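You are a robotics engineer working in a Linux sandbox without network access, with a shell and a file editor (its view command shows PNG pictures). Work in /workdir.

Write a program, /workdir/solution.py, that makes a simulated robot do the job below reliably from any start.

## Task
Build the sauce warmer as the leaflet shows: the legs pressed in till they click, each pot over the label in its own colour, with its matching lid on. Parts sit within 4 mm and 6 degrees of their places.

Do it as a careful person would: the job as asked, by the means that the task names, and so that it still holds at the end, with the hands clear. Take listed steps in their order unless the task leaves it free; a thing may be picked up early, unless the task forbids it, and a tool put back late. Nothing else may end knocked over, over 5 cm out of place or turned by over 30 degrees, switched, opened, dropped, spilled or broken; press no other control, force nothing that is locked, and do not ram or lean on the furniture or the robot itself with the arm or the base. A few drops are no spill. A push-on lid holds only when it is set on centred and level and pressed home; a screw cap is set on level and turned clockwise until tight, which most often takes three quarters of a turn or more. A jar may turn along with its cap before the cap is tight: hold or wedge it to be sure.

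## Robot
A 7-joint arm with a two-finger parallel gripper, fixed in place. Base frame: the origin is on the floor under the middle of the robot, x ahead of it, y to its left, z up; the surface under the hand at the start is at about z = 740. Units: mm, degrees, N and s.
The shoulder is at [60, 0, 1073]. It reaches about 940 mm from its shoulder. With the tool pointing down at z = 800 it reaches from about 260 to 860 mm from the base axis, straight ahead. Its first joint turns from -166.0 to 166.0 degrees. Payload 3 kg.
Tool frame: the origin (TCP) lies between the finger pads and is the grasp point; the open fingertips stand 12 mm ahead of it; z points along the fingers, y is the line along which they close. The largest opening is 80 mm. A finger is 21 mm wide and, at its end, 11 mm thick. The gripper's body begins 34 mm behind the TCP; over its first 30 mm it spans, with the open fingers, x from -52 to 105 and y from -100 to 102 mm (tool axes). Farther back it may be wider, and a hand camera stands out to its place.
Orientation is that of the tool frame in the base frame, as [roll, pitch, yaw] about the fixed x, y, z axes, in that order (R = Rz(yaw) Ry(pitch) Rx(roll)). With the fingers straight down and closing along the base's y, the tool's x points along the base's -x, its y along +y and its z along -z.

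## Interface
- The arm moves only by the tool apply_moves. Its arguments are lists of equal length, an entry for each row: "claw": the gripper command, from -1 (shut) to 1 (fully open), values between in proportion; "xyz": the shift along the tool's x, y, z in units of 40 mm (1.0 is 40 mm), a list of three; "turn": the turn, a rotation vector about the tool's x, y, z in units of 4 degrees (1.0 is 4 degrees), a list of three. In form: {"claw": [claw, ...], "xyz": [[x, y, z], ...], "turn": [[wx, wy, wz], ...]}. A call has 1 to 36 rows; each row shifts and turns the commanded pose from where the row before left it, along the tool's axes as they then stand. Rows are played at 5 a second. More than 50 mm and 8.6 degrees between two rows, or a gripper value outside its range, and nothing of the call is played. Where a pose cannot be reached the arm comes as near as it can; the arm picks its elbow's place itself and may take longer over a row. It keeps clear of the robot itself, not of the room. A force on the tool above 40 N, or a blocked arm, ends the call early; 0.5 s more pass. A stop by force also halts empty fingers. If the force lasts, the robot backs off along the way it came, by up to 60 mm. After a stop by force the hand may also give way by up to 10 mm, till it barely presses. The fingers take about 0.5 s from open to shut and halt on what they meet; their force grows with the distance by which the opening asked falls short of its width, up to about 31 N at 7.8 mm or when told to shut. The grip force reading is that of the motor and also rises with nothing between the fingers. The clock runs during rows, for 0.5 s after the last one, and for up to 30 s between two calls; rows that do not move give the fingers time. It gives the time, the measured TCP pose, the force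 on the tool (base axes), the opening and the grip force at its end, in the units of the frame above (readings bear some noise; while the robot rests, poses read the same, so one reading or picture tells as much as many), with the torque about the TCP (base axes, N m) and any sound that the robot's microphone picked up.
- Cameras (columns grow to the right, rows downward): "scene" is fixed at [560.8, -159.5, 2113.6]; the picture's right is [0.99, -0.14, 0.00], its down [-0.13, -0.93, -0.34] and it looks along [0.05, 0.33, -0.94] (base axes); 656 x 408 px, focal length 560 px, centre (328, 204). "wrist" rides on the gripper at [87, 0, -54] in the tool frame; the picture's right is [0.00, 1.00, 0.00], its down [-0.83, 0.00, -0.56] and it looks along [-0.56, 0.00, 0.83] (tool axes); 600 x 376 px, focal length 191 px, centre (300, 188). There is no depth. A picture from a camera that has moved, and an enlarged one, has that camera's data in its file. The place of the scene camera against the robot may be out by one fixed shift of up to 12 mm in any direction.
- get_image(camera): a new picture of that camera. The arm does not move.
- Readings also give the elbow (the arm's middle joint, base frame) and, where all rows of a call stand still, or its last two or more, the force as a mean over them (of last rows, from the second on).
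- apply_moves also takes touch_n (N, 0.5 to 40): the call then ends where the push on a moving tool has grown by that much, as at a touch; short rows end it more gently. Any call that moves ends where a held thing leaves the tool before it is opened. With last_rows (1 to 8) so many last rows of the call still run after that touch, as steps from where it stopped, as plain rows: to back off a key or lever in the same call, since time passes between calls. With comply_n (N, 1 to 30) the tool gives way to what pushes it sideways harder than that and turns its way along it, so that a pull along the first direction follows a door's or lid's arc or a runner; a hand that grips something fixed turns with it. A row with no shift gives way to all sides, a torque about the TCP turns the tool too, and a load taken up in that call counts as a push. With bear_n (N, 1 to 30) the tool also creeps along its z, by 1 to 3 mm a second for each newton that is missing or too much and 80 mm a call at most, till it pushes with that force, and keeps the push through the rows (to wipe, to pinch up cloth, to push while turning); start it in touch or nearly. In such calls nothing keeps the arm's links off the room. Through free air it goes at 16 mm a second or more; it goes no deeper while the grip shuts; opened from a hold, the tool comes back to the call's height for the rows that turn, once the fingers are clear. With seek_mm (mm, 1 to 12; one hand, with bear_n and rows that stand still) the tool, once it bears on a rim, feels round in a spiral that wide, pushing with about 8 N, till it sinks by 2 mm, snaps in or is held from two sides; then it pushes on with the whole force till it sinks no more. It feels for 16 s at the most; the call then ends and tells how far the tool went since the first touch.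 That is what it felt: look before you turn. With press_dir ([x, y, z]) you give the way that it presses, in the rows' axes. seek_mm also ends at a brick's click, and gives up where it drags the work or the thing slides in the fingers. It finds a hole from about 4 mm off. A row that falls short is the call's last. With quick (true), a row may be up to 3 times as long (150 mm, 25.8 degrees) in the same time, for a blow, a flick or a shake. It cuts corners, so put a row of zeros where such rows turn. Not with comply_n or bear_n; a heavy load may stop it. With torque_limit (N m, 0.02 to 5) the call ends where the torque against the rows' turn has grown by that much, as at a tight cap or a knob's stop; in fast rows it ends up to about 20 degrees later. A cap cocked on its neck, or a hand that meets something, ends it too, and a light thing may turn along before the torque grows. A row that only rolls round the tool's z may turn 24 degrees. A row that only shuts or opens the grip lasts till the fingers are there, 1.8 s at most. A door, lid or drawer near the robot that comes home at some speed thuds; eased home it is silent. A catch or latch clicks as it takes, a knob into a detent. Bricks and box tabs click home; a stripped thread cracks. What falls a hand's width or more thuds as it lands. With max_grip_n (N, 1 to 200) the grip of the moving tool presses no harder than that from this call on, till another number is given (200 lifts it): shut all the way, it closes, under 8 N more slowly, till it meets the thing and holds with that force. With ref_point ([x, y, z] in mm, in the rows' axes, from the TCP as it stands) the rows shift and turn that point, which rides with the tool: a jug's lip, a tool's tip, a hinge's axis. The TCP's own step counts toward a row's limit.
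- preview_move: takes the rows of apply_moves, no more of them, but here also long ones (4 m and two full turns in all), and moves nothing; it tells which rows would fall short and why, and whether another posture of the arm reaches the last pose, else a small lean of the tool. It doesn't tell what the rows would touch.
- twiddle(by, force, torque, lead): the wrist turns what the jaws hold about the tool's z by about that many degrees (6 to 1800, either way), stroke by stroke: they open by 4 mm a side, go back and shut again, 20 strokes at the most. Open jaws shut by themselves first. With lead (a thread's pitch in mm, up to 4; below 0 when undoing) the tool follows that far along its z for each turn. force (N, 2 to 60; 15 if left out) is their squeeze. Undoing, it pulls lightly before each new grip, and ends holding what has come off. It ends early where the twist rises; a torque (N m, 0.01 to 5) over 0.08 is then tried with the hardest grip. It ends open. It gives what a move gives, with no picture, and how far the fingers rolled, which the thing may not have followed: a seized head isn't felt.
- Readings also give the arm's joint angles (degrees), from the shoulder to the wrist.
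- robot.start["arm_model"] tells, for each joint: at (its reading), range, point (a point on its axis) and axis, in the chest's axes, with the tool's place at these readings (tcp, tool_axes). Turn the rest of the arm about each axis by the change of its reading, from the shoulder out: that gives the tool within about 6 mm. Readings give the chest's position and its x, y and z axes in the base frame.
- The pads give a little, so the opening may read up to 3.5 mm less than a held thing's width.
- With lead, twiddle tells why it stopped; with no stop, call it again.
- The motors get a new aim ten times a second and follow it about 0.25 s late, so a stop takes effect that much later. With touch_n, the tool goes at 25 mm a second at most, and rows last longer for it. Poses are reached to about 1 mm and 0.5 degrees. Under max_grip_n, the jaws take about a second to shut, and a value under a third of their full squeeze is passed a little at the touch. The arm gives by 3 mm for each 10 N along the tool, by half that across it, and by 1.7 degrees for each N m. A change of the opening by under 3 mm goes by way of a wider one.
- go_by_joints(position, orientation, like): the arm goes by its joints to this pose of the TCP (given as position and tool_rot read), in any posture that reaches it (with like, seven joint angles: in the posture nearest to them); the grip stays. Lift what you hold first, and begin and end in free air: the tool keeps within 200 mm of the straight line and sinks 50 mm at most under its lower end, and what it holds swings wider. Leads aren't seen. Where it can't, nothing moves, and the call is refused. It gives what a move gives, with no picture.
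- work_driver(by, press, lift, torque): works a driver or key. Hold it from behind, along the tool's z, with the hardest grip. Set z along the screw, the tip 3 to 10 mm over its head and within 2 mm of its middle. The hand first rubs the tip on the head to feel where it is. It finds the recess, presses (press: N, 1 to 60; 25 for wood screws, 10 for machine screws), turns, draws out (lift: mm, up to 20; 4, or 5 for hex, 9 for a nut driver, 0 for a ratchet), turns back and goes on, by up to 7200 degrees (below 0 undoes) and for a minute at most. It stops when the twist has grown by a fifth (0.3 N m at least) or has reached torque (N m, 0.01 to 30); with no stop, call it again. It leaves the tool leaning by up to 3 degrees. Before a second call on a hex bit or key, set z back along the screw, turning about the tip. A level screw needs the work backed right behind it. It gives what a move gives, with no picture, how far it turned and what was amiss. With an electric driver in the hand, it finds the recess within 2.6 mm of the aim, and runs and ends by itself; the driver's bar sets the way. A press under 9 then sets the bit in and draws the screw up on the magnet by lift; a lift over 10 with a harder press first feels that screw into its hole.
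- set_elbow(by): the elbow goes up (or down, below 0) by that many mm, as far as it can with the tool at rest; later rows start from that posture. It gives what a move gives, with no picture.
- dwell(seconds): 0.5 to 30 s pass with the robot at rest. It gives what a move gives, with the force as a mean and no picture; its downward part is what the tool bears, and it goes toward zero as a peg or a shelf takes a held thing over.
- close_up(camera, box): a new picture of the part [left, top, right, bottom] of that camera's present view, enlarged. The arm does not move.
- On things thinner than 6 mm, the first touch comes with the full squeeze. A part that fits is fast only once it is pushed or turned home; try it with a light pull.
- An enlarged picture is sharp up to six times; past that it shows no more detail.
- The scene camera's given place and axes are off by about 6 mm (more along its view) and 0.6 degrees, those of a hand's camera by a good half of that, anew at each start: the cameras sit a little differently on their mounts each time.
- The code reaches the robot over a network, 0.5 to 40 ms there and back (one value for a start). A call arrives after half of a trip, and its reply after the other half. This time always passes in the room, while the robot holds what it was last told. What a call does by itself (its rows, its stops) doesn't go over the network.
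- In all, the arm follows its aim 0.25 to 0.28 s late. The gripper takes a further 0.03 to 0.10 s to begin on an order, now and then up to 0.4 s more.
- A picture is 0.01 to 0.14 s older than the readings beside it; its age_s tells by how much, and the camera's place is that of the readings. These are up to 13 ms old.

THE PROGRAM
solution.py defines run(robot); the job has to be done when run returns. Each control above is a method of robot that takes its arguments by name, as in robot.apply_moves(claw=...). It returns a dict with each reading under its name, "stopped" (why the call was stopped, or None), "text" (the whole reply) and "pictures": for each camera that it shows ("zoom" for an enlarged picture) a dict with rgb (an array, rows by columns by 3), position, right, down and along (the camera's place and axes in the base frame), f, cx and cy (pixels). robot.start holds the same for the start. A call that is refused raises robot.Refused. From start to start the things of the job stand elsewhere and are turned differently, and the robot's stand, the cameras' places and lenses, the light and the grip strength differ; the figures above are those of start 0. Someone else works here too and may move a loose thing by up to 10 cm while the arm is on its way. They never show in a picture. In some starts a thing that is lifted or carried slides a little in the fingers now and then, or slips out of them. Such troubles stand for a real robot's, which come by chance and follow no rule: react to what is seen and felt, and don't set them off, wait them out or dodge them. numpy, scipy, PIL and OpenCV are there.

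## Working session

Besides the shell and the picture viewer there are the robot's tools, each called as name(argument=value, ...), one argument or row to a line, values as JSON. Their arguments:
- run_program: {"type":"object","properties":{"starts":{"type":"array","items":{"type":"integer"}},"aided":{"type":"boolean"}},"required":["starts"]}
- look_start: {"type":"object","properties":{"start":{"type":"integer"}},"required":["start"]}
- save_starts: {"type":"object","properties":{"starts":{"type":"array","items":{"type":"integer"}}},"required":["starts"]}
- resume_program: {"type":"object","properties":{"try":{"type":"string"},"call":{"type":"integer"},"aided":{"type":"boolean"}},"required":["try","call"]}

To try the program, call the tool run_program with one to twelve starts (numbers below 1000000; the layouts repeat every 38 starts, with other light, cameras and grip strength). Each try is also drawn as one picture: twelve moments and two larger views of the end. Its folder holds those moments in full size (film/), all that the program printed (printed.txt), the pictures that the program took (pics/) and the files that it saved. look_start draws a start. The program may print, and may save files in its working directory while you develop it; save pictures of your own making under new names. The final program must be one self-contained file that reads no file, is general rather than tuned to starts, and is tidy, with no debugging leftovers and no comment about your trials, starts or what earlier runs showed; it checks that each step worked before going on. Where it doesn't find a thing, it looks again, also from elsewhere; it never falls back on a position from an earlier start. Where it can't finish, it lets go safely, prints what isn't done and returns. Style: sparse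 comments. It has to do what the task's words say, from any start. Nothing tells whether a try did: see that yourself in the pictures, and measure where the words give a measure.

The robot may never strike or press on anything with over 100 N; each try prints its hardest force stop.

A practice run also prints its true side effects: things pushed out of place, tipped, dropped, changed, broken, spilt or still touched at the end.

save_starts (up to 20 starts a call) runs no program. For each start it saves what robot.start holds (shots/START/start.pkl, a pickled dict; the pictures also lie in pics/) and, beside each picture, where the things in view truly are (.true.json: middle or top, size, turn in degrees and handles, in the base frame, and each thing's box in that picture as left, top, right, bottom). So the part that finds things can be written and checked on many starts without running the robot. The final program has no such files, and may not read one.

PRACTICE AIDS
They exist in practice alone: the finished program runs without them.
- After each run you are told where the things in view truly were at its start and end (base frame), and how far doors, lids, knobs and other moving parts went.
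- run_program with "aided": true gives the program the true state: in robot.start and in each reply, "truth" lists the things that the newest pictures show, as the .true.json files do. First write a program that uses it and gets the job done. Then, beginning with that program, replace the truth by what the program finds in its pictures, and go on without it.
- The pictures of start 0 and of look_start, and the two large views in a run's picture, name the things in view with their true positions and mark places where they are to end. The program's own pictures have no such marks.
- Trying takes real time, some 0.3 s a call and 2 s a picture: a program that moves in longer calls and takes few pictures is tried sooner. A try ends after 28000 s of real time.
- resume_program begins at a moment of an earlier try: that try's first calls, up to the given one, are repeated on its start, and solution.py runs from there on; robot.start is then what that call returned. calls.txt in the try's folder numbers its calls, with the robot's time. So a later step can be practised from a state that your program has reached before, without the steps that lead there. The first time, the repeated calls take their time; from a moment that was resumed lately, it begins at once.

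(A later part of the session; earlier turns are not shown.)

run_program(
  starts=[37,40,42,96,107,100,59,58],
  aided=true,
)

```text
start 37: the program ran to its end; ended at 437 s after 303 calls; force stops 0; side effects: none; picture: runs/029_start37/film.png
truly, at the start (base frame, mm): slate base middle [404.0, 410.0, 751.0], turned -46.0 degrees; warmer plate middle [155.0, 677.0, 758.0], turned 46.0 degrees; tealight middle [647.0, 343.0, 752.0], turned 26.0 degrees; red sauce pot middle [701.0, 183.0, 769.0], turned -36.0 degrees; red pot lid middle [552.0, 437.0, 755.0], turned 95.0 degrees; tealight middle [394.0, 584.0, 748.0], turned 168.0 degrees; black sauce pot middle [811.0, 350.0, 765.0], turned -119.0 degrees; black pot lid middle [566.0, 148.0, 759.0], turned 135.0 degrees; tealight middle [798.0, 152.0, 748.0], turned -35.0 degrees; pink sauce pot middle [333.0, 251.0, 765.0], turned -150.0 degrees; pink pot lid middle [634.0, 235.0, 759.0], turned 31.0 degrees; warmer leg middle [173.0, 536.0, 800.0], turned 136.0 degrees; warmer leg middle [214.0, 580.0, 800.0], turned 136.0 degrees; warmer leg middle [255.0, 623.0, 800.0], turned 136.0 degrees; warmer leg middle [297.0, 667.0, 800.0], turned 136.0 degrees; green leg tray middle [180.0, 653.0, 753.0], turned -44.0 degrees
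truly, at the end (base frame, mm): slate base middle [404.0, 410.0, 751.0], turned -46.0 degrees; warmer plate middle [411.0, 416.0, 842.0], turned -46.0 degrees; tealight middle [468.0, 356.0, 764.0], turned 40.0 degrees; red sauce pot middle [354.0, 476.0, 832.0], turned 8.0 degrees; red pot lid middle [354.0, 476.0, 865.0], turned 99.0 degrees; tealight middle [352.0, 475.0, 764.0], turned 167.0 degrees; black sauce pot middle [410.0, 417.0, 832.0], turned -89.0 degrees; black pot lid middle [409.0, 417.0, 865.0], turned 169.0 degrees; tealight middle [411.0, 416.0, 764.0], turned 4.0 degrees; pink sauce pot middle [469.0, 359.0, 832.0], turned -150.0 degrees; pink pot lid middle [469.0, 359.0, 865.0], turned 50.0 degrees; warmer leg middle [299.0, 481.0, 800.0], turned 125.0 degrees; warmer leg middle [348.0, 528.0, 800.0], turned 125.0 degrees; warmer leg middle [473.0, 303.0, 800.0], turned 100.0 degrees; warmer leg middle [521.0, 351.0, 800.0], turned 105.0 degrees; warmer leaflet middle [643.0, 637.0, 873.0], turned -39.0 degrees
Setback: the black pot isn't where it was
Done.

start 40: the program ran to its end; ended at 583 s after 430 calls; force stops 0; side effects: none; picture: runs/029_start40/film.png
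truly, at the start (base frame, mm): slate base middle [522.0, 351.0, 751.0], turned -52.0 degrees; warmer plate middle [258.0, 586.0, 758.0], turned 39.0 degrees; tealight middle [837.0, 180.0, 752.0], turned -143.0 degrees; red sauce pot middle [929.0, 67.0, 765.0], turned 47.0 degrees; red pot lid middle [533.0, 140.0, 755.0], turned 2.0 degrees; tealight middle [389.0, 216.0, 748.0], turned 136.0 degrees; black sauce pot middle [686.0, 390.0, 765.0], turned -167.0 degrees; black pot lid middle [709.0, 4.0, 759.0], turned 44.0 degrees; tealight middle [845.0, -34.0, 748.0], turned -101.0 degrees; pink sauce pot middle [452.0, 180.0, 765.0], turned -139.0 degrees; pink pot lid middle [754.0, 192.0, 759.0], turned 42.0 degrees; warmer leg middle [257.0, 443.0, 800.0], turned 129.0 degrees; warmer leg middle [304.0, 481.0, 800.0], turned 129.0 degrees; warmer leg middle [351.0, 519.0, 800.0], turned 129.0 degrees; warmer leg middle [397.0, 556.0, 800.0], turned 129.0 degrees
truly, at the end (base frame, mm): slate base middle [521.0, 351.0, 751.0], turned -52.0 degrees; warmer plate middle [529.0, 356.0, 842.0], turned -52.0 degrees; red sauce pot middle [480.0, 420.0, 832.0], turned 90.0 degrees; red pot lid middle [480.0, 419.0, 865.0], turned 30.0 degrees; black sauce pot middle [529.0, 357.0, 832.0], turned -158.0 degrees; black pot lid middle [530.0, 357.0, 865.0], turned 83.0 degrees; pink sauce pot middle [581.0, 291.0, 832.0], turned -127.0 degrees; pink pot lid middle [581.0, 290.0, 865.0], turned 54.0 degrees; warmer leg middle [426.0, 434.0, 800.0], turned 113.0 degrees; warmer leg middle [479.0, 476.0, 800.0], turned 113.0 degrees; warmer leg middle [577.0, 238.0, 800.0], turned 92.0 degrees; warmer leg middle [631.0, 279.0, 800.0], turned 98.0 degrees; warmer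 leaflet middle [780.0, 539.0, 873.0], turned -45.0 degrees
Setback: the pink lid doesn't sit in its place
Setback: a move ended early (the pose wasn't reached)
Setback: a move ended early (the pose wasn't reached)
Setback: a move ended early (the pose wasn't reached)
Setback: a move ended early (the pose wasn't reached)
Setback: a move ended early (the pose wasn't reached)
Setback: a move ended early (the pose wasn't reached)
Setback: a move ended early (the pose wasn't reached)
Setback: a move ended early (the pose wasn't reached)
Setback: a move ended early (the pose wasn't reached)
Not done: pink lid 3

start 42: the program ran to its end; ended at 1022 s after 580 calls; force stops 0; side effects: none; picture: runs/029_start42/film.png
truly, at the start (base frame, mm): slate base middle [311.0, 396.0, 751.0], turned -45.0 degrees; warmer plate middle [53.0, 630.0, 758.0], turned 48.0 degrees; tealight middle [172.0, 357.0, 748.0], turned 69.0 degrees; red sauce pot middle [622.0, 185.0, 769.0], turned -111.0 degrees; red pot lid middle [450.0, 454.0, 755.0], turned -62.0 degrees; tealight middle [630.0, 390.0, 748.0], turned 104.0 degrees; black sauce pot middle [771.0, 241.0, 765.0], turned 25.0 degrees; black pot lid middle [270.0, 235.0, 755.0], turned 145.0 degrees; tealight middle [450.0, 197.0, 752.0], turned 65.0 degrees; pink sauce pot middle [455.0, 92.0, 769.0], turned 151.0 degrees; pink pot lid middle [545.0, -39.0, 755.0], turned -149.0 degrees; warmer leg middle [75.0, 490.0, 800.0], turned 138.0 degrees; warmer leg middle [115.0, 535.0, 800.0], turned 138.0 degrees; warmer leg middle [155.0, 579.0, 800.0], turned 138.0 degrees; warmer leg middle [195.0, 624.0, 800.0], turned 138.0 degrees; green pot tray middle [537.0, 177.0, 747.0], turned -45.0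 degrees
truly, at the end (base frame, mm): slate base middle [311.0, 396.0, 751.0], turned -45.0 degrees; warmer plate middle [40.0, 639.0, 758.0], turned 48.0 degrees; red sauce pot middle [622.0, 185.0, 769.0], turned -111.0 degrees; red pot lid middle [450.0, 454.0, 755.0], turned -62.0 degrees; black sauce pot middle [771.0, 241.0, 765.0], turned 25.0 degrees; black pot lid middle [270.0, 235.0, 755.0], turned 145.0 degrees; pink pot lid middle [545.0, -39.0, 755.0], turned -149.0 degrees; warmer leg middle [253.0, 514.0, 800.0], turned 125.0 degrees; warmer leg middle [205.0, 606.0, 750.0], turned -42.0 degrees; green leg tray middle [65.0, 616.0, 753.0], turned -42.0 degrees; warmer leaflet middle [473.0, 666.0, 873.0], turned -45.0 degrees; green napkin middle [193.0, 958.0, 755.0]
Setback: the leg sits badly in the fingers
Setback: the leg isn't where it was
Setback: the leg isn't where it was
Setback: there is no room to grip the leg
Setback: there is no room to grip the leg
Setback: there is no room to grip the leg
Setback: there is no room to grip the leg
Setback: a move ended early (the pose wasn't reached)
Setback: the leg isn't where it was
Setback: the leg isn't where it was
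Not done: leg 4, plate 1, red pot 1, black pot 2, pink pot 3, red lid 1, black lid 2, pink lid 3

start 96: the program ran to its end; ended at 406 s after 286 calls; force stops 0; side effects: none; picture: runs/029_start96/film.png
truly, at the start (base frame, mm): slate base middle [421.0, 515.0, 751.0], turned -21.0 degrees; warmer plate middle [123.0, 719.0, 758.0], turned 44.0 degrees; tealight middle [605.0, 276.0, 752.0], turned 86.0 degrees; red sauce pot middle [800.0, 188.0, 765.0], turned 146.0 degrees; red pot lid middle [694.0, 336.0, 759.0], turned -35.0 degrees; tealight middle [288.0, 373.0, 748.0], turned 27.0 degrees; black sauce pot middle [818.0, 347.0, 765.0], turned 79.0 degrees; black pot lid middle [527.0, 243.0, 759.0], turned 127.0 degrees; tealight middle [450.0, 218.0, 752.0], turned -66.0 degrees; pink sauce pot middle [684.0, 103.0, 765.0], turned 154.0 degrees; pink pot lid middle [368.0, 296.0, 755.0], turned 9.0 degrees; warmer leg middle [135.0, 577.0, 800.0], turned 134.0 degrees; warmer leg middle [178.0, 619.0, 800.0], turned 134.0 degrees; warmer leg middle [221.0, 660.0, 800.0], turned 134.0 degrees; warmer leg middle [265.0, 702.0, 800.0], turned 134.0 degrees; green pot tray middle [608.0, 247.0, 747.0], turned -45.0 degrees
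truly, at the end (base frame, mm): slate base middle [421.0, 515.0, 751.0], turned -21.0 degrees; warmer plate middle [425.0, 523.0, 842.0], turned -21.0 degrees; red sauce pot middle [349.0, 554.0, 832.0], turned -164.0 degrees; red pot lid middle [349.0, 554.0, 865.0], turned 4.0 degrees; tealight middle [347.0, 551.0, 764.0], turned 31.0 degrees; black sauce pot middle [425.0, 523.0, 832.0], turned 108.0 degrees; black pot lid middle [425.0, 523.0, 865.0], turned 157.0 degrees; pink sauce pot middle [503.0, 494.0, 832.0], turned -161.0 degrees; pink pot lid middle [503.0, 494.0, 865.0], turned 13.0 degrees; warmer leg middle [296.0, 535.0, 800.0], turned 118.0 degrees; warmer leg middle [321.0, 599.0, 800.0], turned 119.0 degrees; warmer leg middle [528.0, 447.0, 800.0], turned 99.0 degrees; warmer leg middle [552.0, 511.0, 800.0], turned 110.0 degrees; warmer leaflet middle [587.0, 713.0, 873.0], turned -43.0 degrees; green leg tray middle [148.0, 694.0, 753.0], turned -46.0 degrees; green pot tray middle [608.0, 247.0, 747.0], turned -45.0 degrees
Done.

start 107: the program ran to its end; ended at 398 s after 280 calls; force stops 0; side effects: none; picture: runs/029_start107/film.png
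truly, at the start (base frame, mm): slate base middle [452.0, 488.0, 751.0], turned 123.0 degrees; warmer plate middle [197.0, 738.0, 758.0], turned 40.0 degrees; tealight middle [629.0, 189.0, 752.0], turned 39.0 degrees; red sauce pot middle [842.0, 383.0, 765.0], turned 40.0 degrees; red pot lid middle [742.0, 325.0, 759.0], turned 135.0 degrees; tealight middle [590.0, 268.0, 752.0], turned 111.0 degrees; black sauce pot middle [773.0, 226.0, 769.0], turned -179.0 degrees; black pot lid middle [388.0, 344.0, 755.0], turned -97.0 degrees; tealight middle [436.0, 266.0, 748.0], turned -10.0 degrees; pink sauce pot middle [699.0, 39.0, 765.0], turned -128.0 degrees; pink pot lid middle [672.0, 255.0, 759.0], turned 135.0 degrees; warmer leg middle [199.0, 596.0, 800.0], turned 130.0 degrees; warmer leg middle [245.0, 634.0, 800.0], turned 130.0 degrees; warmer leg middle [291.0, 673.0, 800.0], turned 130.0 degrees; warmer leg middle [337.0, 711.0, 800.0], turned 130.0 degrees; green pot tray middle [679.0, 247.0, 747.0], turned -45.0 degrees
truly, at the end (base frame, mm): slate base middle [451.0, 488.0, 751.0], turned 123.0 degrees; warmer plate middle [444.0, 484.0, 842.0], turned -58.0 degrees; red sauce pot middle [487.0, 415.0, 832.0], turned 57.0 degrees; red pot lid middle [487.0, 416.0, 865.0], turned 152.0 degrees; black sauce pot middle [444.0, 485.0, 832.0], turned -147.0 degrees; black pot lid middle [444.0, 486.0, 865.0], turned -90.0 degrees; pink sauce pot middle [400.0, 555.0, 832.0], turned -101.0 degrees; pink pot lid middle [399.0, 556.0, 865.0], turned 173.0 degrees; warmer leg middle [482.0, 360.0, 800.0], turned 97.0 degrees; warmer leg middle [406.0, 606.0, 800.0], turned 118.0 degrees; warmer leg middle [349.0, 569.0, 800.0], turned 123.0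 degrees; warmer leaflet middle [647.0, 722.0, 873.0], turned -46.0 degrees; green leg tray middle [220.0, 711.0, 753.0], turned -50.0 degrees; green pot tray middle [679.0, 247.0, 747.0], turned -45.0 degrees
Done.

start 100: the program ran to its end; ended at 422 s after 299 calls; force stops 0; side effects: none; picture: runs/029_start100/film.png
truly, at the start (base frame, mm): slate base middle [528.0, 409.0, 751.0], turned -46.0 degrees; warmer plate middle [260.0, 648.0, 758.0], turned 49.0 degrees; tealight middle [655.0, 466.0, 748.0], turned -161.0 degrees; red sauce pot middle [653.0, 148.0, 769.0], turned -168.0 degrees; red pot lid middle [882.0, 189.0, 759.0], turned -115.0 degrees; tealight middle [725.0, 57.0, 752.0], turned -2.0 degrees; black sauce pot middle [872.0, 345.0, 765.0], turned -56.0 degrees; black pot lid middle [422.0, 293.0, 755.0], turned -53.0 degrees; tealight middle [522.0, 219.0, 748.0], turned 180.0 degrees; pink sauce pot middle [831.0, 44.0, 765.0], turned -42.0 degrees; pink pot lid middle [702.0, 224.0, 759.0], turned 41.0 degrees; warmer leg middle [284.0, 508.0, 800.0], turned 139.0 degrees; warmer leg middle [324.0, 553.0, 800.0], turned 139.0 degrees; warmer leg middle [363.0, 599.0, 800.0], turned 139.0 degrees; warmer leg middle [402.0, 644.0, 800.0], turned 139.0 degrees; green pot tray middle [750.0, 177.0, 747.0], turned -45.0 degrees
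truly, at the end (base frame, mm): slate base middle [527.0, 409.0, 751.0], turned -46.0 degrees; warmer plate middle [535.0, 415.0, 842.0], turned -46.0 degrees; red sauce pot middle [478.0, 475.0, 832.0], turned -134.0 degrees; red pot lid middle [477.0, 475.0, 865.0], turned -81.0 degrees; black sauce pot middle [534.0, 415.0, 832.0], turned -32.0 degrees; black pot lid middle [534.0, 416.0, 865.0], turned -49.0 degrees; pink sauce pot middle [592.0, 355.0, 832.0], turned -13.0 degrees; pink pot lid middle [592.0, 356.0, 865.0], turned 55.0 degrees; warmer leg middle [423.0, 482.0, 800.0], turned 123.0 degrees; warmer leg middle [473.0, 528.0, 800.0], turned 128.0 degrees; warmer leg middle [594.0, 302.0, 800.0], turned 102.0 degrees; warmer leg middle [644.0, 349.0, 800.0], turned 108.0 degrees; warmer leaflet middle [721.0, 630.0, 873.0], turned -40.0 degrees; green leg tray middle [287.0, 625.0, 753.0], turned -41.0 degrees; green pot tray middle [750.0, 177.0, 747.0], turned -45.0 degrees
Done.

start 59: the program ran to its end; ended at 407 s after 282 calls; force stops 0; side effects: none; picture: runs/029_start59/film.png
truly, at the start (base frame, mm): slate base middle [453.0, 467.0, 751.0], turned -45.0 degrees; warmer plate middle [189.0, 734.0, 758.0], turned 52.0 degrees; tealight middle [836.0, 397.0, 748.0], turned 29.0 degrees; red sauce pot middle [753.0, 113.0, 765.0], turned 90.0 degrees; red pot lid middle [594.0, 505.0, 755.0], turned -27.0 degrees; tealight middle [453.0, 627.0, 748.0], turned -118.0 degrees; black sauce pot middle [582.0, 158.0, 769.0], turned 162.0 degrees; black pot lid middle [853.0, 188.0, 755.0], turned -132.0 degrees; tealight middle [890.0, 252.0, 748.0], turned -165.0 degrees; pink sauce pot middle [423.0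, 314.0, 765.0], turned 164.0 degrees; pink pot lid middle [691.0, 35.0, 755.0], turned 88.0 degrees; warmer leg middle [221.0, 595.0, 800.0], turned 142.0 degrees; warmer leg middle [258.0, 643.0, 800.0], turned 142.0 degrees; warmer leg middle [294.0, 690.0, 800.0], turned 142.0 degrees; warmer leg middle [331.0, 738.0, 800.0], turned 142.0 degrees; green pot tray middle [679.0, 247.0, 747.0], turned -45.0 degrees
truly, at the end (base frame, mm): slate base middle [453.0, 467.0, 751.0], turned -45.0 degrees; warmer plate middle [459.0, 474.0, 842.0], turned -45.0 degrees; red sauce pot middle [401.0, 531.0, 832.0], turned 139.0 degrees; red pot lid middle [401.0, 531.0, 865.0], turned -27.0 degrees; black sauce pot middle [459.0, 473.0, 832.0], turned -163.0 degrees; black pot lid middle [459.0, 472.0, 865.0], turned -96.0 degrees; pink sauce pot middle [517.0, 416.0, 832.0], turned 165.0 degrees; pink pot lid middle [518.0, 416.0, 865.0], turned 129.0 degrees; warmer leg middle [347.0, 537.0, 800.0], turned 130.0 degrees; warmer leg middle [395.0, 585.0, 800.0], turned 130.0 degrees; warmer leg middle [571.0, 409.0, 800.0], turned 110.0 degrees; warmer leaflet middle [703.0, 668.0, 873.0], turned -48.0 degrees; green pot tray middle [679.0, 247.0, 747.0], turned -45.0 degrees; green leg tray middle [217.0, 713.0, 753.0], turned -38.0 degrees
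Done.

start 58: the program ran to its end; ended at 449 s after 324 calls; force stops 0; side effects: none; picture: runs/029_start58/film.png
truly, at the start (base frame, mm): slate base middle [421.0, 515.0, 751.0], turned -21.0 degrees; warmer plate middle [123.0, 719.0, 758.0], turned 44.0 degrees; tealight middle [605.0, 276.0, 752.0], turned 86.0 degrees; red sauce pot middle [800.0, 188.0, 765.0], turned 146.0 degrees; red pot lid middle [694.0, 336.0, 759.0], turned -35.0 degrees; tealight middle [288.0, 373.0, 748.0], turned 27.0 degrees; black sauce pot middle [818.0, 347.0, 765.0], turned 79.0 degrees; black pot lid middle [527.0, 243.0, 759.0], turned 127.0 degrees; tealight middle [450.0, 218.0, 752.0], turned -66.0 degrees; pink sauce pot middle [684.0, 103.0, 765.0], turned 154.0 degrees; pink pot lid middle [368.0, 296.0, 755.0], turned 9.0 degrees; warmer leg middle [135.0, 577.0, 800.0], turned 134.0 degrees; warmer leg middle [178.0, 619.0, 800.0], turned 134.0 degrees; warmer leg middle [221.0, 660.0, 800.0], turned 134.0 degrees; warmer leg middle [265.0, 702.0, 800.0], turned 134.0 degrees; green pot tray middle [608.0, 247.0, 747.0], turned -45.0 degrees
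truly, at the end (base frame, mm): slate base middle [421.0, 515.0, 751.0], turned -21.0 degrees; warmer plate middle [424.0, 523.0, 842.0], turned -21.0 degrees; red sauce pot middle [347.0, 554.0, 832.0], turned -164.0 degrees; red pot lid middle [348.0, 554.0, 865.0], turned 0.0 degrees; black sauce pot middle [423.0, 525.0, 832.0], turned 109.0 degrees; black pot lid middle [423.0, 525.0, 865.0], turned 156.0 degrees; pink sauce pot middle [501.0, 495.0, 832.0], turned -162.0 degrees; pink pot lid middle [501.0, 495.0, 865.0], turned 12.0 degrees; warmer leg middle [296.0, 536.0, 800.0], turned 118.0 degrees; warmer leg middle [321.0, 599.0, 800.0], turned 119.0 degrees; warmer leg middle [527.0, 446.0, 800.0], turned 90.0 degrees; warmer leg middle [552.0, 509.0, 800.0], turned 109.0 degrees; warmer leaflet middle [587.0, 713.0, 873.0], turned -43.0 degrees; green leg tray middle [148.0, 693.0, 753.0], turned -46.0 degrees; green pot tray middle [608.0, 247.0, 747.0], turned -45.0 degrees
Setback: the leg isn't held any more
Done.
```

```bash
cd /workdir && ls && wc -l src/*.py && cat sl.sh && ./sl.sh 029_start40 | tail -80
```

```text
build.py
calls.py
core.py
dev.py
devlog.py
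devv.py
drawlay.py
hd.py
lay.py
lib0.py
mont.py
moved.py
pics
probe.py
runs
shots
sl.sh
solution.py
src
start0
t_arm.py
t_arm2.py
t_arm3.py
t_bp.py
t_cal.py
t_cal2.py
t_cal3.py
t_col.py
t_det.py
t_det2.py
t_dry.py
t_fall.py
t_fall2.py
t_fall3.py
t_fall4.py
t_fl.py
t_geo.py
t_geom.py
t_geom2.py
t_h2.py
t_h3.py
t_hand.py
t_hl.py
t_hold.py
t_leg.py
t_lie.py
t_path.py
t_pl.py
t_plan.py
t_route.py
t_show.py
t_slide.py
t_top.py
t_why.py
tmp
x_drop.py
x_hold.py
x_lay.py
x_piv.py
x_resume.py
x_scat.py
x_see.py
   93 src/a_geometry.py
  237 src/b_views.py
  197 src/c_edges.py
  369 src/d_planner.py
   79 src/e_arm.py
  259 src/f_scout.py
  351 src/g_job.py
 1585 total
#!/bin/bash
# short log: sl.sh RUN [from] [to]
grep -v -E "confirm|candidate|seek|\] tray|\] rack|\] plate |above |at grip|HEARD" runs/$1/log.txt | awk -v a=${2:-0} -v b=${3:-99999} '{n=substr($1,2)+0; if ($1 !~ /^\[/ || (n>=a && n<=b)) print}' | sed -E 's/ was \[[^]]*\]//; s/ +/ /g' | cut -c1-150
[155 201s] pin leg 0.91 [397.22 555.78 748. ] [ 0.78 -2.03] 38.59
[163 213s] hold leg 0.69 [ 0.35 -0.53 0.06] [-0. -0.27 -0. ]
[164 213s] warmer 0.92 [-0.57 0.35] -0.02
[167 218s] set leg True [-0.23 0.4 0.06] True
[169 221s] TRUTH warmer leg [631.0, 279.0, 800.0] yaw 98.00 tilt 0 tcp [631.5 280.7 900.3]
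[170 221s] pin leg 0.77 [630.74 278.58 748. ] [-0.08 0.05] 27.53
[170 221s] grip plate 0.76 tilt -0.00 [507.84 -55.22] 44
[172 225s] pin plate 1.00 [258.15 585.22 756. ] [ 0.58 -0.8 ] 38.65
[176 232s] pin plate 0.82 [258.37 584.96 756. ] [ 0.22 -0.25] 38.58
[181 240s] hold plate 0.90 [ 0.48 -0.03 0.42] [0.06 0.25 0.16]
[182 240s] warmer 0.99 [-0.3 -0.09] -0.02
[185 245s] set plate True [ 1.05 -0.81 0.7 ] False
[187 249s] TRUTH warmer plate [529.0, 357.0, 842.0] yaw -52.00 tilt 0 tcp [504.2 388.3 971.3]
[188 249s] pin plate 0.84 [528.93 355.86 840. ] [ 0.81 -0.4 ] -52.53
[188 249s] grip red pot 6.15 tilt 44.00 [ 692.09 -161.55] 76
[190 254s] pin red pot 0.97 [928.02 66.85 740. ] [-1.51 0.24] 0.00
[194 258s] pin red pot 0.95 [928.4 67.01 740. ] [0.39 0.16] 0.00
[199 268s] hold red pot 0.97 [0.35 0.09 0.47] [-0. -0.78 0. ]
[200 268s] warmer 0.90 [-0.43 0.31] -0.12
[204 276s] set red pot True [-0.15 -1.72 0.09] False
[206 279s] TRUTH red sauce pot [479.0, 420.0, 832.0] yaw 90.00 tilt 0 tcp [477.1 419.9 932.7]
[207 279s] pin red pot 0.99 [478.71 419.4 807. ] [-0.21 -1.69] -142.47
[207 279s] grip black pot 2.77 tilt 8.00 [681.73 1.83] 76
[209 285s] pin black pot 0.90 [685.75 389.44 740. ] [ 0.02 -0.26] 0.00
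[213 289s] pin black pot 0.86 [685.24 388.83 740. ] [-0.51 -0.61] 0.00
[218 296s] hold black pot 0.86 [ 0.38 -0.04 0.26] [-0. 0.14 -0. ]
[219 296s] warmer 0.84 [-0.6 -0.05] 0.29
[223 303s] set black pot True [-0.33 0.09 0.2 ] False
[225 307s] TRUTH black sauce pot [529.0, 357.0, 832.0] yaw -158.00 tilt 0 tcp [527.2 353.8 929.4]
[226 307s] pin black pot 0.81 [528.73 355.92 807. ] [0.4 0.11] 37.82
[226 307s] grip pink pot 2.69 tilt -0.00 [350.13 -0.27] 76
[228 309s] pin pink pot 0.92 [451.3 179.49 740. ] [ 0.63 -0.45] 0.00
[232 314s] pin pink pot 0.87 [451.27 179.31 740. ] [-0.02 -0.19] 0.00
[237 322s] hold pink pot 0.84 [-0.21 -0.21 -6. ] [-0. 0.09 0. ]
[238 322s] warmer 0.60 [ 0.3 -0.54] -0.21
[241 329s] set pink pot True [ 0.89 -0.88 0.4 ] False
[243 332s] TRUTH pink sauce pot [580.0, 291.0, 832.0] yaw -127.00 tilt 0 tcp [580.2 288.7 936.4]
[244 332s] pin pink pot 0.85 [580.12 290.19 807. ] [ 1.46 -0.64] 37.82
[244 332s] grip red lid 0.11 tilt -0.00 [415.79 -13.48] 34
[246 335s] pin red lid 0.92 [532.23 139.1 740. ] [ 0.83 -0.73] 0.00
[250 340s] pin red lid 0.72 [532.33 138.47 740. ] [ 0.09 -0.63] 0.00
[255 348s] hold red lid 0.84 [ 0.27 -0.32 -0.08] [-0. 0.39 0. ]
[256 348s] pin red pot 0.63 [479.06 419.04 807. ] [ 1.27 -0.06] -142.18
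[259 352s] set red lid True [ 0.17 -0.82 -0.5 ] False
[260 354s] pressed red lid [ 0.27 -0.62 -0.6 ] False
[262 357s] TRUTH red pot lid [480.0, 419.0, 865.0] yaw 30.00 tilt 0 tcp [479.8 420.1 944.5]
[263 357s] pin red lid 0.76 [479.58 418.56 850. ] [ 0.52 -0.48] 57.82
[263 357s] grip black lid 0.02 tilt -0.00 [567.76 0.41] 34
[265 361s] pin black lid 0.82 [707.86 3.85 744. ] [ 0.21 -0.73] 0.00
[269 366s] pin black lid 0.62 [708.29 4.17 744. ] [0.43 0.32] 0.00
[274 375s] hold black lid 0.79 [-0.72 -0.37 -0.08] [ 0. 1.1 -0. ]
[275 375s] pin black pot 0.63 [528.46 356. 807. ] [-0.27 0.08] 37.82
[279 380s] set black lid True [-0.27 0.55 0. ] False
[280 382s] pressed black lid [ 0.93 0.85 -0.2 ] False
[282 385s] TRUTH black pot lid [530.0, 357.0, 865.0] yaw 83.00 tilt 0 tcp [528.6 354.6 946. ]
[283 385s] pin black lid 0.83 [529.19 356.21 850. ] [0.47 0.29] 37.82
[283 385s] grip pink lid 0.02 tilt -0.00 [639.52 0.46] 34
[285 388s] pin pink lid 0.85 [753.98 191.25 744. ] [-0.31 -0.76] 0.00
[289 392s] pin pink lid 0.78 [753.79 190.91 744. ] [-0.19 -0.34] 0.00
[294 400s] hold pink lid 0.79 [ 0.58 -0.56 -0. ] [ 0. -0.45 -0. ]
[295 400s] pin pink pot 0.68 [580.07 290.21 807. ] [-0.06 0.01] 37.82
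[299 405s] set pink lid True [ 0.64 -0.31 -0.29] False
[300 407s] pressed pink lid [ 0.64 -0.31 -0.39] False
[302 410s] TRUTH pink pot lid [581.0, 290.0, 865.0] yaw 54.00 tilt 0 tcp [579. 292.3 944.4]
[303 410s] pin pink lid 0.65 [580.85 289.97 850. ] [ 0.73 -0.22] 27.82
[309 419s] warmer 0.85 [0.11 0.24] -0.12
[309 419s] inspect red lid 0.64 [ 2.53 -2.72 0.2 ] 1.23
[309 419s] inspect black lid 0.68 [1.43 0.05 0.18] 1.26
[309 419s] inspect pink lid 0.60 [ 3.5 -1.76 -0.81] 0.29
[309 419s] SETBACK the pink lid doesn't sit in its place
[323 438s] SETBACK a move ended early (the pose wasn't reached)
[337 457s] SETBACK a move ended early (the pose wasn't reached)
[351 476s] SETBACK a move ended early (the pose wasn't reached)
[365 495s] SETBACK a move ended early (the pose wasn't reached)
[379 514s] SETBACK a move ended early (the pose wasn't reached)
[393 533s] SETBACK a move ended early (the pose wasn't reached)
[407 552s] SETBACK a move ended early (the pose wasn't reached)
[413 561s] SETBACK a move ended early (the pose wasn't reached)
[427 580s] SETBACK a move ended early (the pose wasn't reached)
[430 583s] end
```

```bash
cd /workdir && cat src/g_job.py
```

```text
# ---------------------------------------------------------------- the job

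STEPS = [(kind, k) for kind, n in (("tealight", 3), ("leg", 4), ("plate", 1), ("pot", 3), ("lid", 3)) for k in range(n)]
ENTRY = {"tealight": 6, "leg": 14, "plate": 12, "pot": 38, "lid": 7}
HELD_OUTLINES = dict(OUTLINES, leg=np.vstack([LEG_TOP, circle(5.9, 0.3, side=1, n=48)]),
                     tealight=np.vstack([OUTLINES["tealight"], circle(18.5, 0.2, side=1)]))
HELD_DOUBTS = {"leg": (0, 0.6, 1.5, 0.4, 1.5, 0), "plate": (2, 2, 2, 1.5, 1.5, 0.8)}
FEELS = [(0, 0)] * 3 + [(r * np.cos(a), r * np.sin(a)) for r, n in ((1.3, 6), (2.5, 10)) for a in np.arange(n) * 2 * np.pi / n]
SLIDES = grid((0, 3, 6, 9, 12, 15), (0,))
SWINGS = grid((-4, 0, 4, 8, 12), range(-30, 31, 5))
HOVER, AWKWARD = 32.0, 9.0


class Job(Scout):
    def __init__(self, robot):
        super().__init__(robot)
        self.grip = self.subject = None

    # ------------------------------------------------------------ handling

    def holding(self):
        return self.load is not None and abs(self.arm.gap - self.grip.width) < 3.5

    def feel_load(self):
        if not self.holding():
            raise Setback(f"the {self.load.name} isn't held any more")

    def check_hold(self, guesses=SLIDES):
        """Measures how the load sits between the fingers; each guess is a slide and a swing in the grip."""
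        arm, part = self.arm, self.load
        self.feel_load()
        outline, expected = HELD_OUTLINES[part.kind], arm.tool @ self.held
        pivot = inverse(self.held)[:3, 3] - (0, 0, 5)
        starts = [expected @ pose(*pivot) @ pitched(swing) @ pose(*-pivot) @ pose(z=-slide) for slide, swing in guesses]
        view = arm.look([apply(T, outline[:, :3]) for T in starts], 8, part.kind == "leg")
        if part.kind == "leg" and self.bound_for is not None:
            view.hide(apply(self.bound_for[1], circle(7.5, ENTRY["leg"], n=12)[:, :3]))
        spread = np.array(HELD_DOUBTS.get(part.kind, (0.5, 0.3, 1, 0, 1.5, 0)))
        fits = [fit_about(pivot, [view], outline, T, spread, 2.5, (2, 1.5, 1.2, 1, 1)) for T in starts]
        T, found = fits[np.argmax([f[1] for f in fits] - abs(guesses) @ (0.004, 0.002))]
        change = inverse(expected) @ T
        log('hold', part.name, found, change[:3, 3], Rotation.from_matrix(change[:3, :3]).as_rotvec(degrees=True))
        held = inverse(arm.tool) @ T
        if found < 0.5:
            if part.kind == "leg" and guesses is not SWINGS:
                self.check_hold(SWINGS)
            elif part.misses < 2:
                raise Setback(f"the {part.name} sits badly in the fingers")
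        elif part.kind == "plate":
            self.held = held
        elif part.kind == "leg" or np.linalg.norm(change[:3, 3]) > 2.2 or lean_of(change) > 4:
            self.held = pose(held[0, 3], 0, held[2, 3]) @ pitched(np.degrees(np.arctan2(held[0, 2], held[2, 2])))

    def check_support(self, kind, k, slack):
        """Measures what the load is to be set on."""
        if kind == "lid":
            seen = self.pin_down(self.world.seated("pot")[k], 3, slack) is not None
        else:
            seen = self.check_warmer([self.arm.look()], slack)
        if not seen and self.load.misses < 2:
            raise Setback(f"the place for the {self.load.name} isn't where it was")

    def locate(self, part, search):
        off = self.pin_down(part, search)
        if off is None:
            raise Setback(f"the {part.name} isn't where it was")
        return off

    def reach_for(self, part, target, height):
        """Plans a grip and goes to above it."""
        cost, grip = plan_grip(part, target, self.world.solids(part))
        if grip is None:
            raise Setback(f"there is no room to grip the {part.name}")
        log('grip', part.name, cost, 'tilt', np.degrees(np.arcsin(grip.tool[2, 0])), np.array(wrist_of(grip.tool)[1:]), grip.opening)
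        self.arm.claw, self.grip = grip.opening / 40 - 1, grip
        self.travel(shifted(grip.tool, z=height))
        return grip

    def descend(self, part, goal, height, leeway):
        """Lowers the open fingers round a part, by touch; they may end up to leeway short."""
        arm = self.arm
        part.bad_grips += (goal,)
        arm.settle(shifted(goal, z=height), 0.9, 20)
        if arm.lower(arm.aim[2, 3] - goal[2, 3], 5, 5):
            if arm.tool[2, 3] > goal[2, 3] + leeway:
                raise Setback(f"the fingers met something above the {part.name}")
            arm.rise(0.8)
        part.bad_grips = part.bad_grips[:-1]

    def pick(self, part, target):
        arm, self.subject = self.arm, part
        if part.fallen:
            self.stand_up(part)
            if self.load is not None:
                return
        height = 130 if part.kind == "plate" else 70
        for _ in range(3):
            grip = self.reach_for(part, target, height)
            relative = inverse(part.T) @ grip.tool
            if self.locate(part, 8) < 2.5:
                break
        self.descend(part, part.T @ relative, height - 25, 11 if part.kind == "plate" else 1.5)
        if part.kind != "leg" and self.locate(part, 4) > 3.5:
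            raise Setback(f"the {part.name} has moved")
        arm.open_to(0)
        log('at grip', (inverse(part.T @ relative) @ arm.tool)[:3, 3], 'gap', arm.gap)
        held = inverse(arm.tool) @ part.T
        if part.kind != "plate":
            held[:3, :3] = inverse(grip.local)[:3, :3]
        held[1, 3] = inverse(grip.local)[1, 3]
        self.lift(part, held)

    def lift(self, part, held):
        self.load, self.held = part, held
        if not self.holding():
            part.bad_grips += (self.grip.tool,)
            raise Setback(f"the {part.name} wasn't gripped")
        way = 48 * (self.arm.tool @ held)[:3, 2] if part.kind == "leg" else (0, 0, 35)
        self.arm.move([shifted(self.arm.aim, *way)], 12, 1)
        self.feel_load()

    def stand_up(self, part):
        """Swings a fallen part upright in a grip so light that it acts as a hinge. A leg stays in the hand."""
        arm = self.arm
        grip = self.reach_for(part, None, 70)
        self.descend(part, grip.tool, 40, 2.5)
        arm.open_to(0, force=1)
        log('hinge', (inverse(grip.tool) @ arm.tool)[:3, 3], 'gap', arm.gap)
        if abs(arm.gap - grip.width) > 3 or arm.play(list(grip.swing[1:]) + [grip.swing[-1]] * 2):
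            part.bad_grips += (grip.tool,)
            raise Setback(f"the {part.name} couldn't be stood up")
        T = pose(*arm.tool[:2, 3], part.floor, np.degrees(np.arctan2(-arm.tool[0, 1], arm.tool[1, 1])))
        log('swung', arm.tool[:3, 3], 'gap', arm.gap)
        if part.kind == "leg":
            arm.open_to(0)
            part.T = None
            self.lift(part, inverse(arm.tool) @ T)
            self.check_hold(SWINGS)
        else:
            self.load = part
            self.let_go(T, None)

    def bring(self, target, height):
        """Carries the load to above a place; returns the turn about the vertical that it is to have there."""
        part = self.load
        cost, tool = best_pose(target, inverse(self.held), turns_of(part.kind), self.grip.width + 10,
                               self.world.solids(part), wrist_of(self.arm.tool)[2])
        if not np.isfinite(cost):
            raise Setback(f"there is no room to set the {part.name} down")
        self.travel(shifted(tool, z=height))
        return inverse(target) @ tool @ self.held

    def let_go(self, T, seat):
        part = self.load
        self.arm.open_to(self.grip.width + 14)
        part.T, part.seat, self.load = T, seat, None
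        self.arm.rise(130 if part.kind == "plate" else 70, 15, 2)

    def set_in(self, goal):
        """Lowers the load by touch and presses it; returns whether it went home. A leg has to click."""
        arm, kind, clicks = self.arm, self.load.kind, self.arm.clicks
        touched = arm.lower(arm.aim[2, 3] - goal[2, 3] + 9, 6, 2.5)
        log('set', self.load.name, touched, (arm.tool - goal)[:3, 3], arm.clicks > clicks)
        self.feel_load()
        home = touched and arm.tool[2, 3] - goal[2, 3] < 2.5
        if kind == "lid" and home or kind == "leg" and touched and arm.clicks == clicks:
            arm.lower(20, 12, 1.5)
            log('pressed', self.load.name, (arm.tool - goal)[:3, 3], arm.clicks > clicks)
        return arm.clicks > clicks if kind == "leg" else home

    def insert(self, k):
        """Sets the load into its seat, feeling round for it if it lands on the rim."""
        arm, world, part = self.arm, self.world, self.load
        kind, entry = part.kind, ENTRY[part.kind]
        self.bound_for = part, world.seat(kind, k)
        turn = self.bring(world.seat(kind, k), entry + HOVER)
        for n, offset in enumerate(FEELS):
            if n in (0, 2, 9) or kind == "leg":
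                arm.move([shifted(world.seat(kind, k) @ turn @ inverse(self.held), z=entry + HOVER)], 10, 1)
                self.check_hold(SWINGS if kind == "leg" and n % 5 == 3 else SLIDES)
                self.check_support(kind, k, 1.0 * (n == 0))
            goal = world.seat(kind, k) @ turn @ inverse(self.held)
            arm.settle(shifted(goal, *offset, entry + 4))
            log('above', n, (arm.tool - goal)[:3, 3])
            if self.set_in(goal):
                break
            early = arm.tool[2, 3] - goal[2, 3] - entry
            arm.rise(max(4 - early, entry + 4 if kind == "leg" else 4), 6)
            if kind == "leg" and early > 2:
                self.held = self.held @ pose(z=-early)
        else:
            raise Setback(f"the {part.name} doesn't go in")
        self.let_go(world.seat(kind, k) @ turn, None)
        if self.locate(part, 4) > 3:
            raise Setback(f"the {part.name} doesn't sit in its place")
        part.seat, self.blanks = k, []

    def put_down(self, spot):
        """Sets the load on a bare place, or a leg into the rack."""
        arm = self.arm
        turn = self.bring(spot, 36)
        for offset in FEELS[2:9] if self.load.kind == "leg" else FEELS[:1]:
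            self.check_hold()
            goal = spot @ turn @ inverse(self.held)
            arm.settle(shifted(goal, *offset, 22))
            if arm.lower(34, 5, 2.5) and arm.tool[2, 3] < goal[2, 3] + 13:
                return self.let_go(spot @ pose(*(inverse(spot) @ arm.tool @ self.held)[:2, 3]), None)
            arm.rise(20)
        raise Setback(f"the {self.load.name} found no footing")

    # ------------------------------------------------------------ making room

    def free_spot(self, part):
        """The nearest bare place from which the part is easy to take, even beside the finished warmer."""
        world, chart = self.world, self.chart
        solids = world.solids(part, finished=True)
        spots = chart.xy[::7, ::7][chart.response([("wood", TABLE, annulus(0, 50), 1.0)], 0)[::7, ::7] > 0.85]
        spots = np.vstack([spots] + [apply(tray, grid((-60, 0, 60), (-100, -50, 0, 50, 100), (0,)))[:, :2] for tray in world.trays])
        room = np.min([distance(np.insert(spots, 2, TABLE, 1), thing) for thing in solids], 0)
        reach = np.linalg.norm(spots - SHOULDER[:2], axis=1)
        cost = np.linalg.norm(spots - part.T[:2, 3], axis=1) + 6 * np.maximum(90 - room, 0) + 3 * np.maximum(abs(reach - 500) - 150, 0)
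        for xy in spots[room > 42][np.argsort(cost[room > 42])][:25]:
            spot = pose(*xy, world.floor(pose(*xy)))
            if plan_grip(Part(part.kind, "", spot), None, solids)[0] < 2 and plan_grip(part, spot, world.solids(part))[1]:
                return spot
        return None

    def set_aside(self, part):
        spot = self.free_spot(part)
        log('aside', part.name, part.T[:2, 3], None if spot is None else spot[:3, 3])
        if spot is not None:
            self.pick(part, spot)
            self.put_down(spot)

    def clear_round_warmer(self):
        """Moves the pots and lids that the finished warmer would leave no room to take."""
        world = self.world
        for part in world.loose("pot", "lid"):
            later = plan_grip(part, None, world.solids(part, finished=True))[0]
            if later > 4 and plan_grip(part, None, world.solids(part))[0] < later - 2.5:
                self.set_aside(part)

    def make_room(self, part, cost):
        """Moves the part to a handier place, or the neighbour that is in the way, if that helps."""
        world = self.world
        options = [(plan_grip(part, None, world.solids(part))[0], part)] if part.kind in SMALL else []
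        for other in world.loose(*SMALL):
            if other is not part and apart(other.T, part.T) < 220:
                taking = plan_grip(other, None, world.solids(other))[0]
                options.append((max(taking, plan_grip(part, None, world.solids(part, other))[0]) + 1, other))
        easier, chosen = min(options, key=lambda o: o[0], default=(np.inf, None))
        if easier < cost - 3:
            self.set_aside(chosen)

    # ------------------------------------------------------------ the leaflet's steps

    def remaining(self):
        return [(kind, k) for kind, k in STEPS if k not in self.world.seated(kind)]

    def colour_for(self, kind, k):
        return self.world.labels[k] if kind in ("pot", "lid") else ""

    def choose(self, kind, k):
        world = self.world
        parts = [p for p in world.loose(kind) if p.colour == self.colour_for(kind, k)]
        if not parts:
            raise Setback(f"no {Part(kind, self.colour_for(kind, k)).name} was found")
        options = [(plan_grip(p, world.seat(kind, k), world.solids(p))[0], p) for p in parts]
        astray = [(cost, p) for cost, p in options if cost < AWKWARD and (p.fallen or world.floor(p.T) > TRAY_FLOOR)]
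        return min(astray or options, key=lambda o: o[0])

    def do_step(self, kind, k):
        if kind in ("leg", "plate") and k == 0:
            self.clear_round_warmer()
        cost, part = self.choose(kind, k)
        for _ in range(2):
            if cost > AWKWARD:
                self.make_room(part, cost)
                cost, part = self.choose(kind, k)
        self.pick(part, self.world.seat(kind, k))
        self.insert(k)

    def inspect(self):
        """Checks the finished warmer from several sides."""
        world = self.world
        views = self.look_round(world.seat("lid", 1), PART_LOOKS, grid((-135, 135), (-45, 45), (0,)), 12)
        if not self.check_warmer(views):
            raise Setback("the warmer isn't where it was")
        for k, lid in world.seated("lid").items():
            seat = world.seat("lid", k, measured=False)
            T, found = fit_about((0, 0, 10), views, OUTLINES["lid"], seat, np.array([3, 3, 1.5, 2, 2, 0]), 4)
            log('inspect', lid.name, found, (T - seat)[:3, 3], lean_of(T))
            if found < 0.35 or np.linalg.norm((T - seat)[:3, 3]) > 4 or lean_of(T) > 6:
                self.subject, self.bound_for, lid.seat = lid, (lid, seat), None
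                raise Setback(f"the {lid.name} doesn't sit in its place")

    # ------------------------------------------------------------ getting over setbacks

    def resting_place(self, part):
        if part.kind in SMALL:
            spot = self.free_spot(part)
            return part.T if spot is None else spot
        if part.T is not None:
            return part.T
        places = [self.world.rack @ pose(x, 0, -18) for x in RACK_PLACES]
        return max(places, key=lambda T: min((apart(T, leg.T) for leg in self.world.loose("leg")), default=0))

    def free_hand(self):
        """Sets down what is still held, and lifts the open hand clear."""
        arm = self.arm
        arm.play([arm.aim])
        if self.holding():
            try:
                arm.rise(40, 12)
                self.put_down(self.resting_place(self.load))
            except Setback:
                if self.holding():
                    arm.lower(250, 5, 5)
        self.load = None
        if self.grip is not None:
            arm.open_to(max(self.grip.opening, arm.gap))
        arm.play(path(arm.aim, shifted(arm.aim, z=max(950 - arm.aim[2, 3], 20)), 18))
        arm.claw = 1.0

    def build(self):
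        for _ in range(10):
            try:
                self.survey()
                while self.remaining():
                    self.do_step(*self.remaining()[0])
                self.inspect()
                return True
            except Setback as setback:
                print("Setback:", setback)
                log("SETBACK", setback)
                self.free_hand()
                part, self.subject = self.subject, None
                if part is not None and part.seat is None:
                    part.T, part.misses = None, part.misses + 1
        return False


def run(robot):
    job = Job(robot)
    if job.build():
        print("Done.")
    else:
        missing = [f"{Part(kind, job.colour_for(kind, k)).name} {k + 1}" for kind, k in job.remaining()]
        print("Not done:", ", ".join(missing) or "the last check")
```

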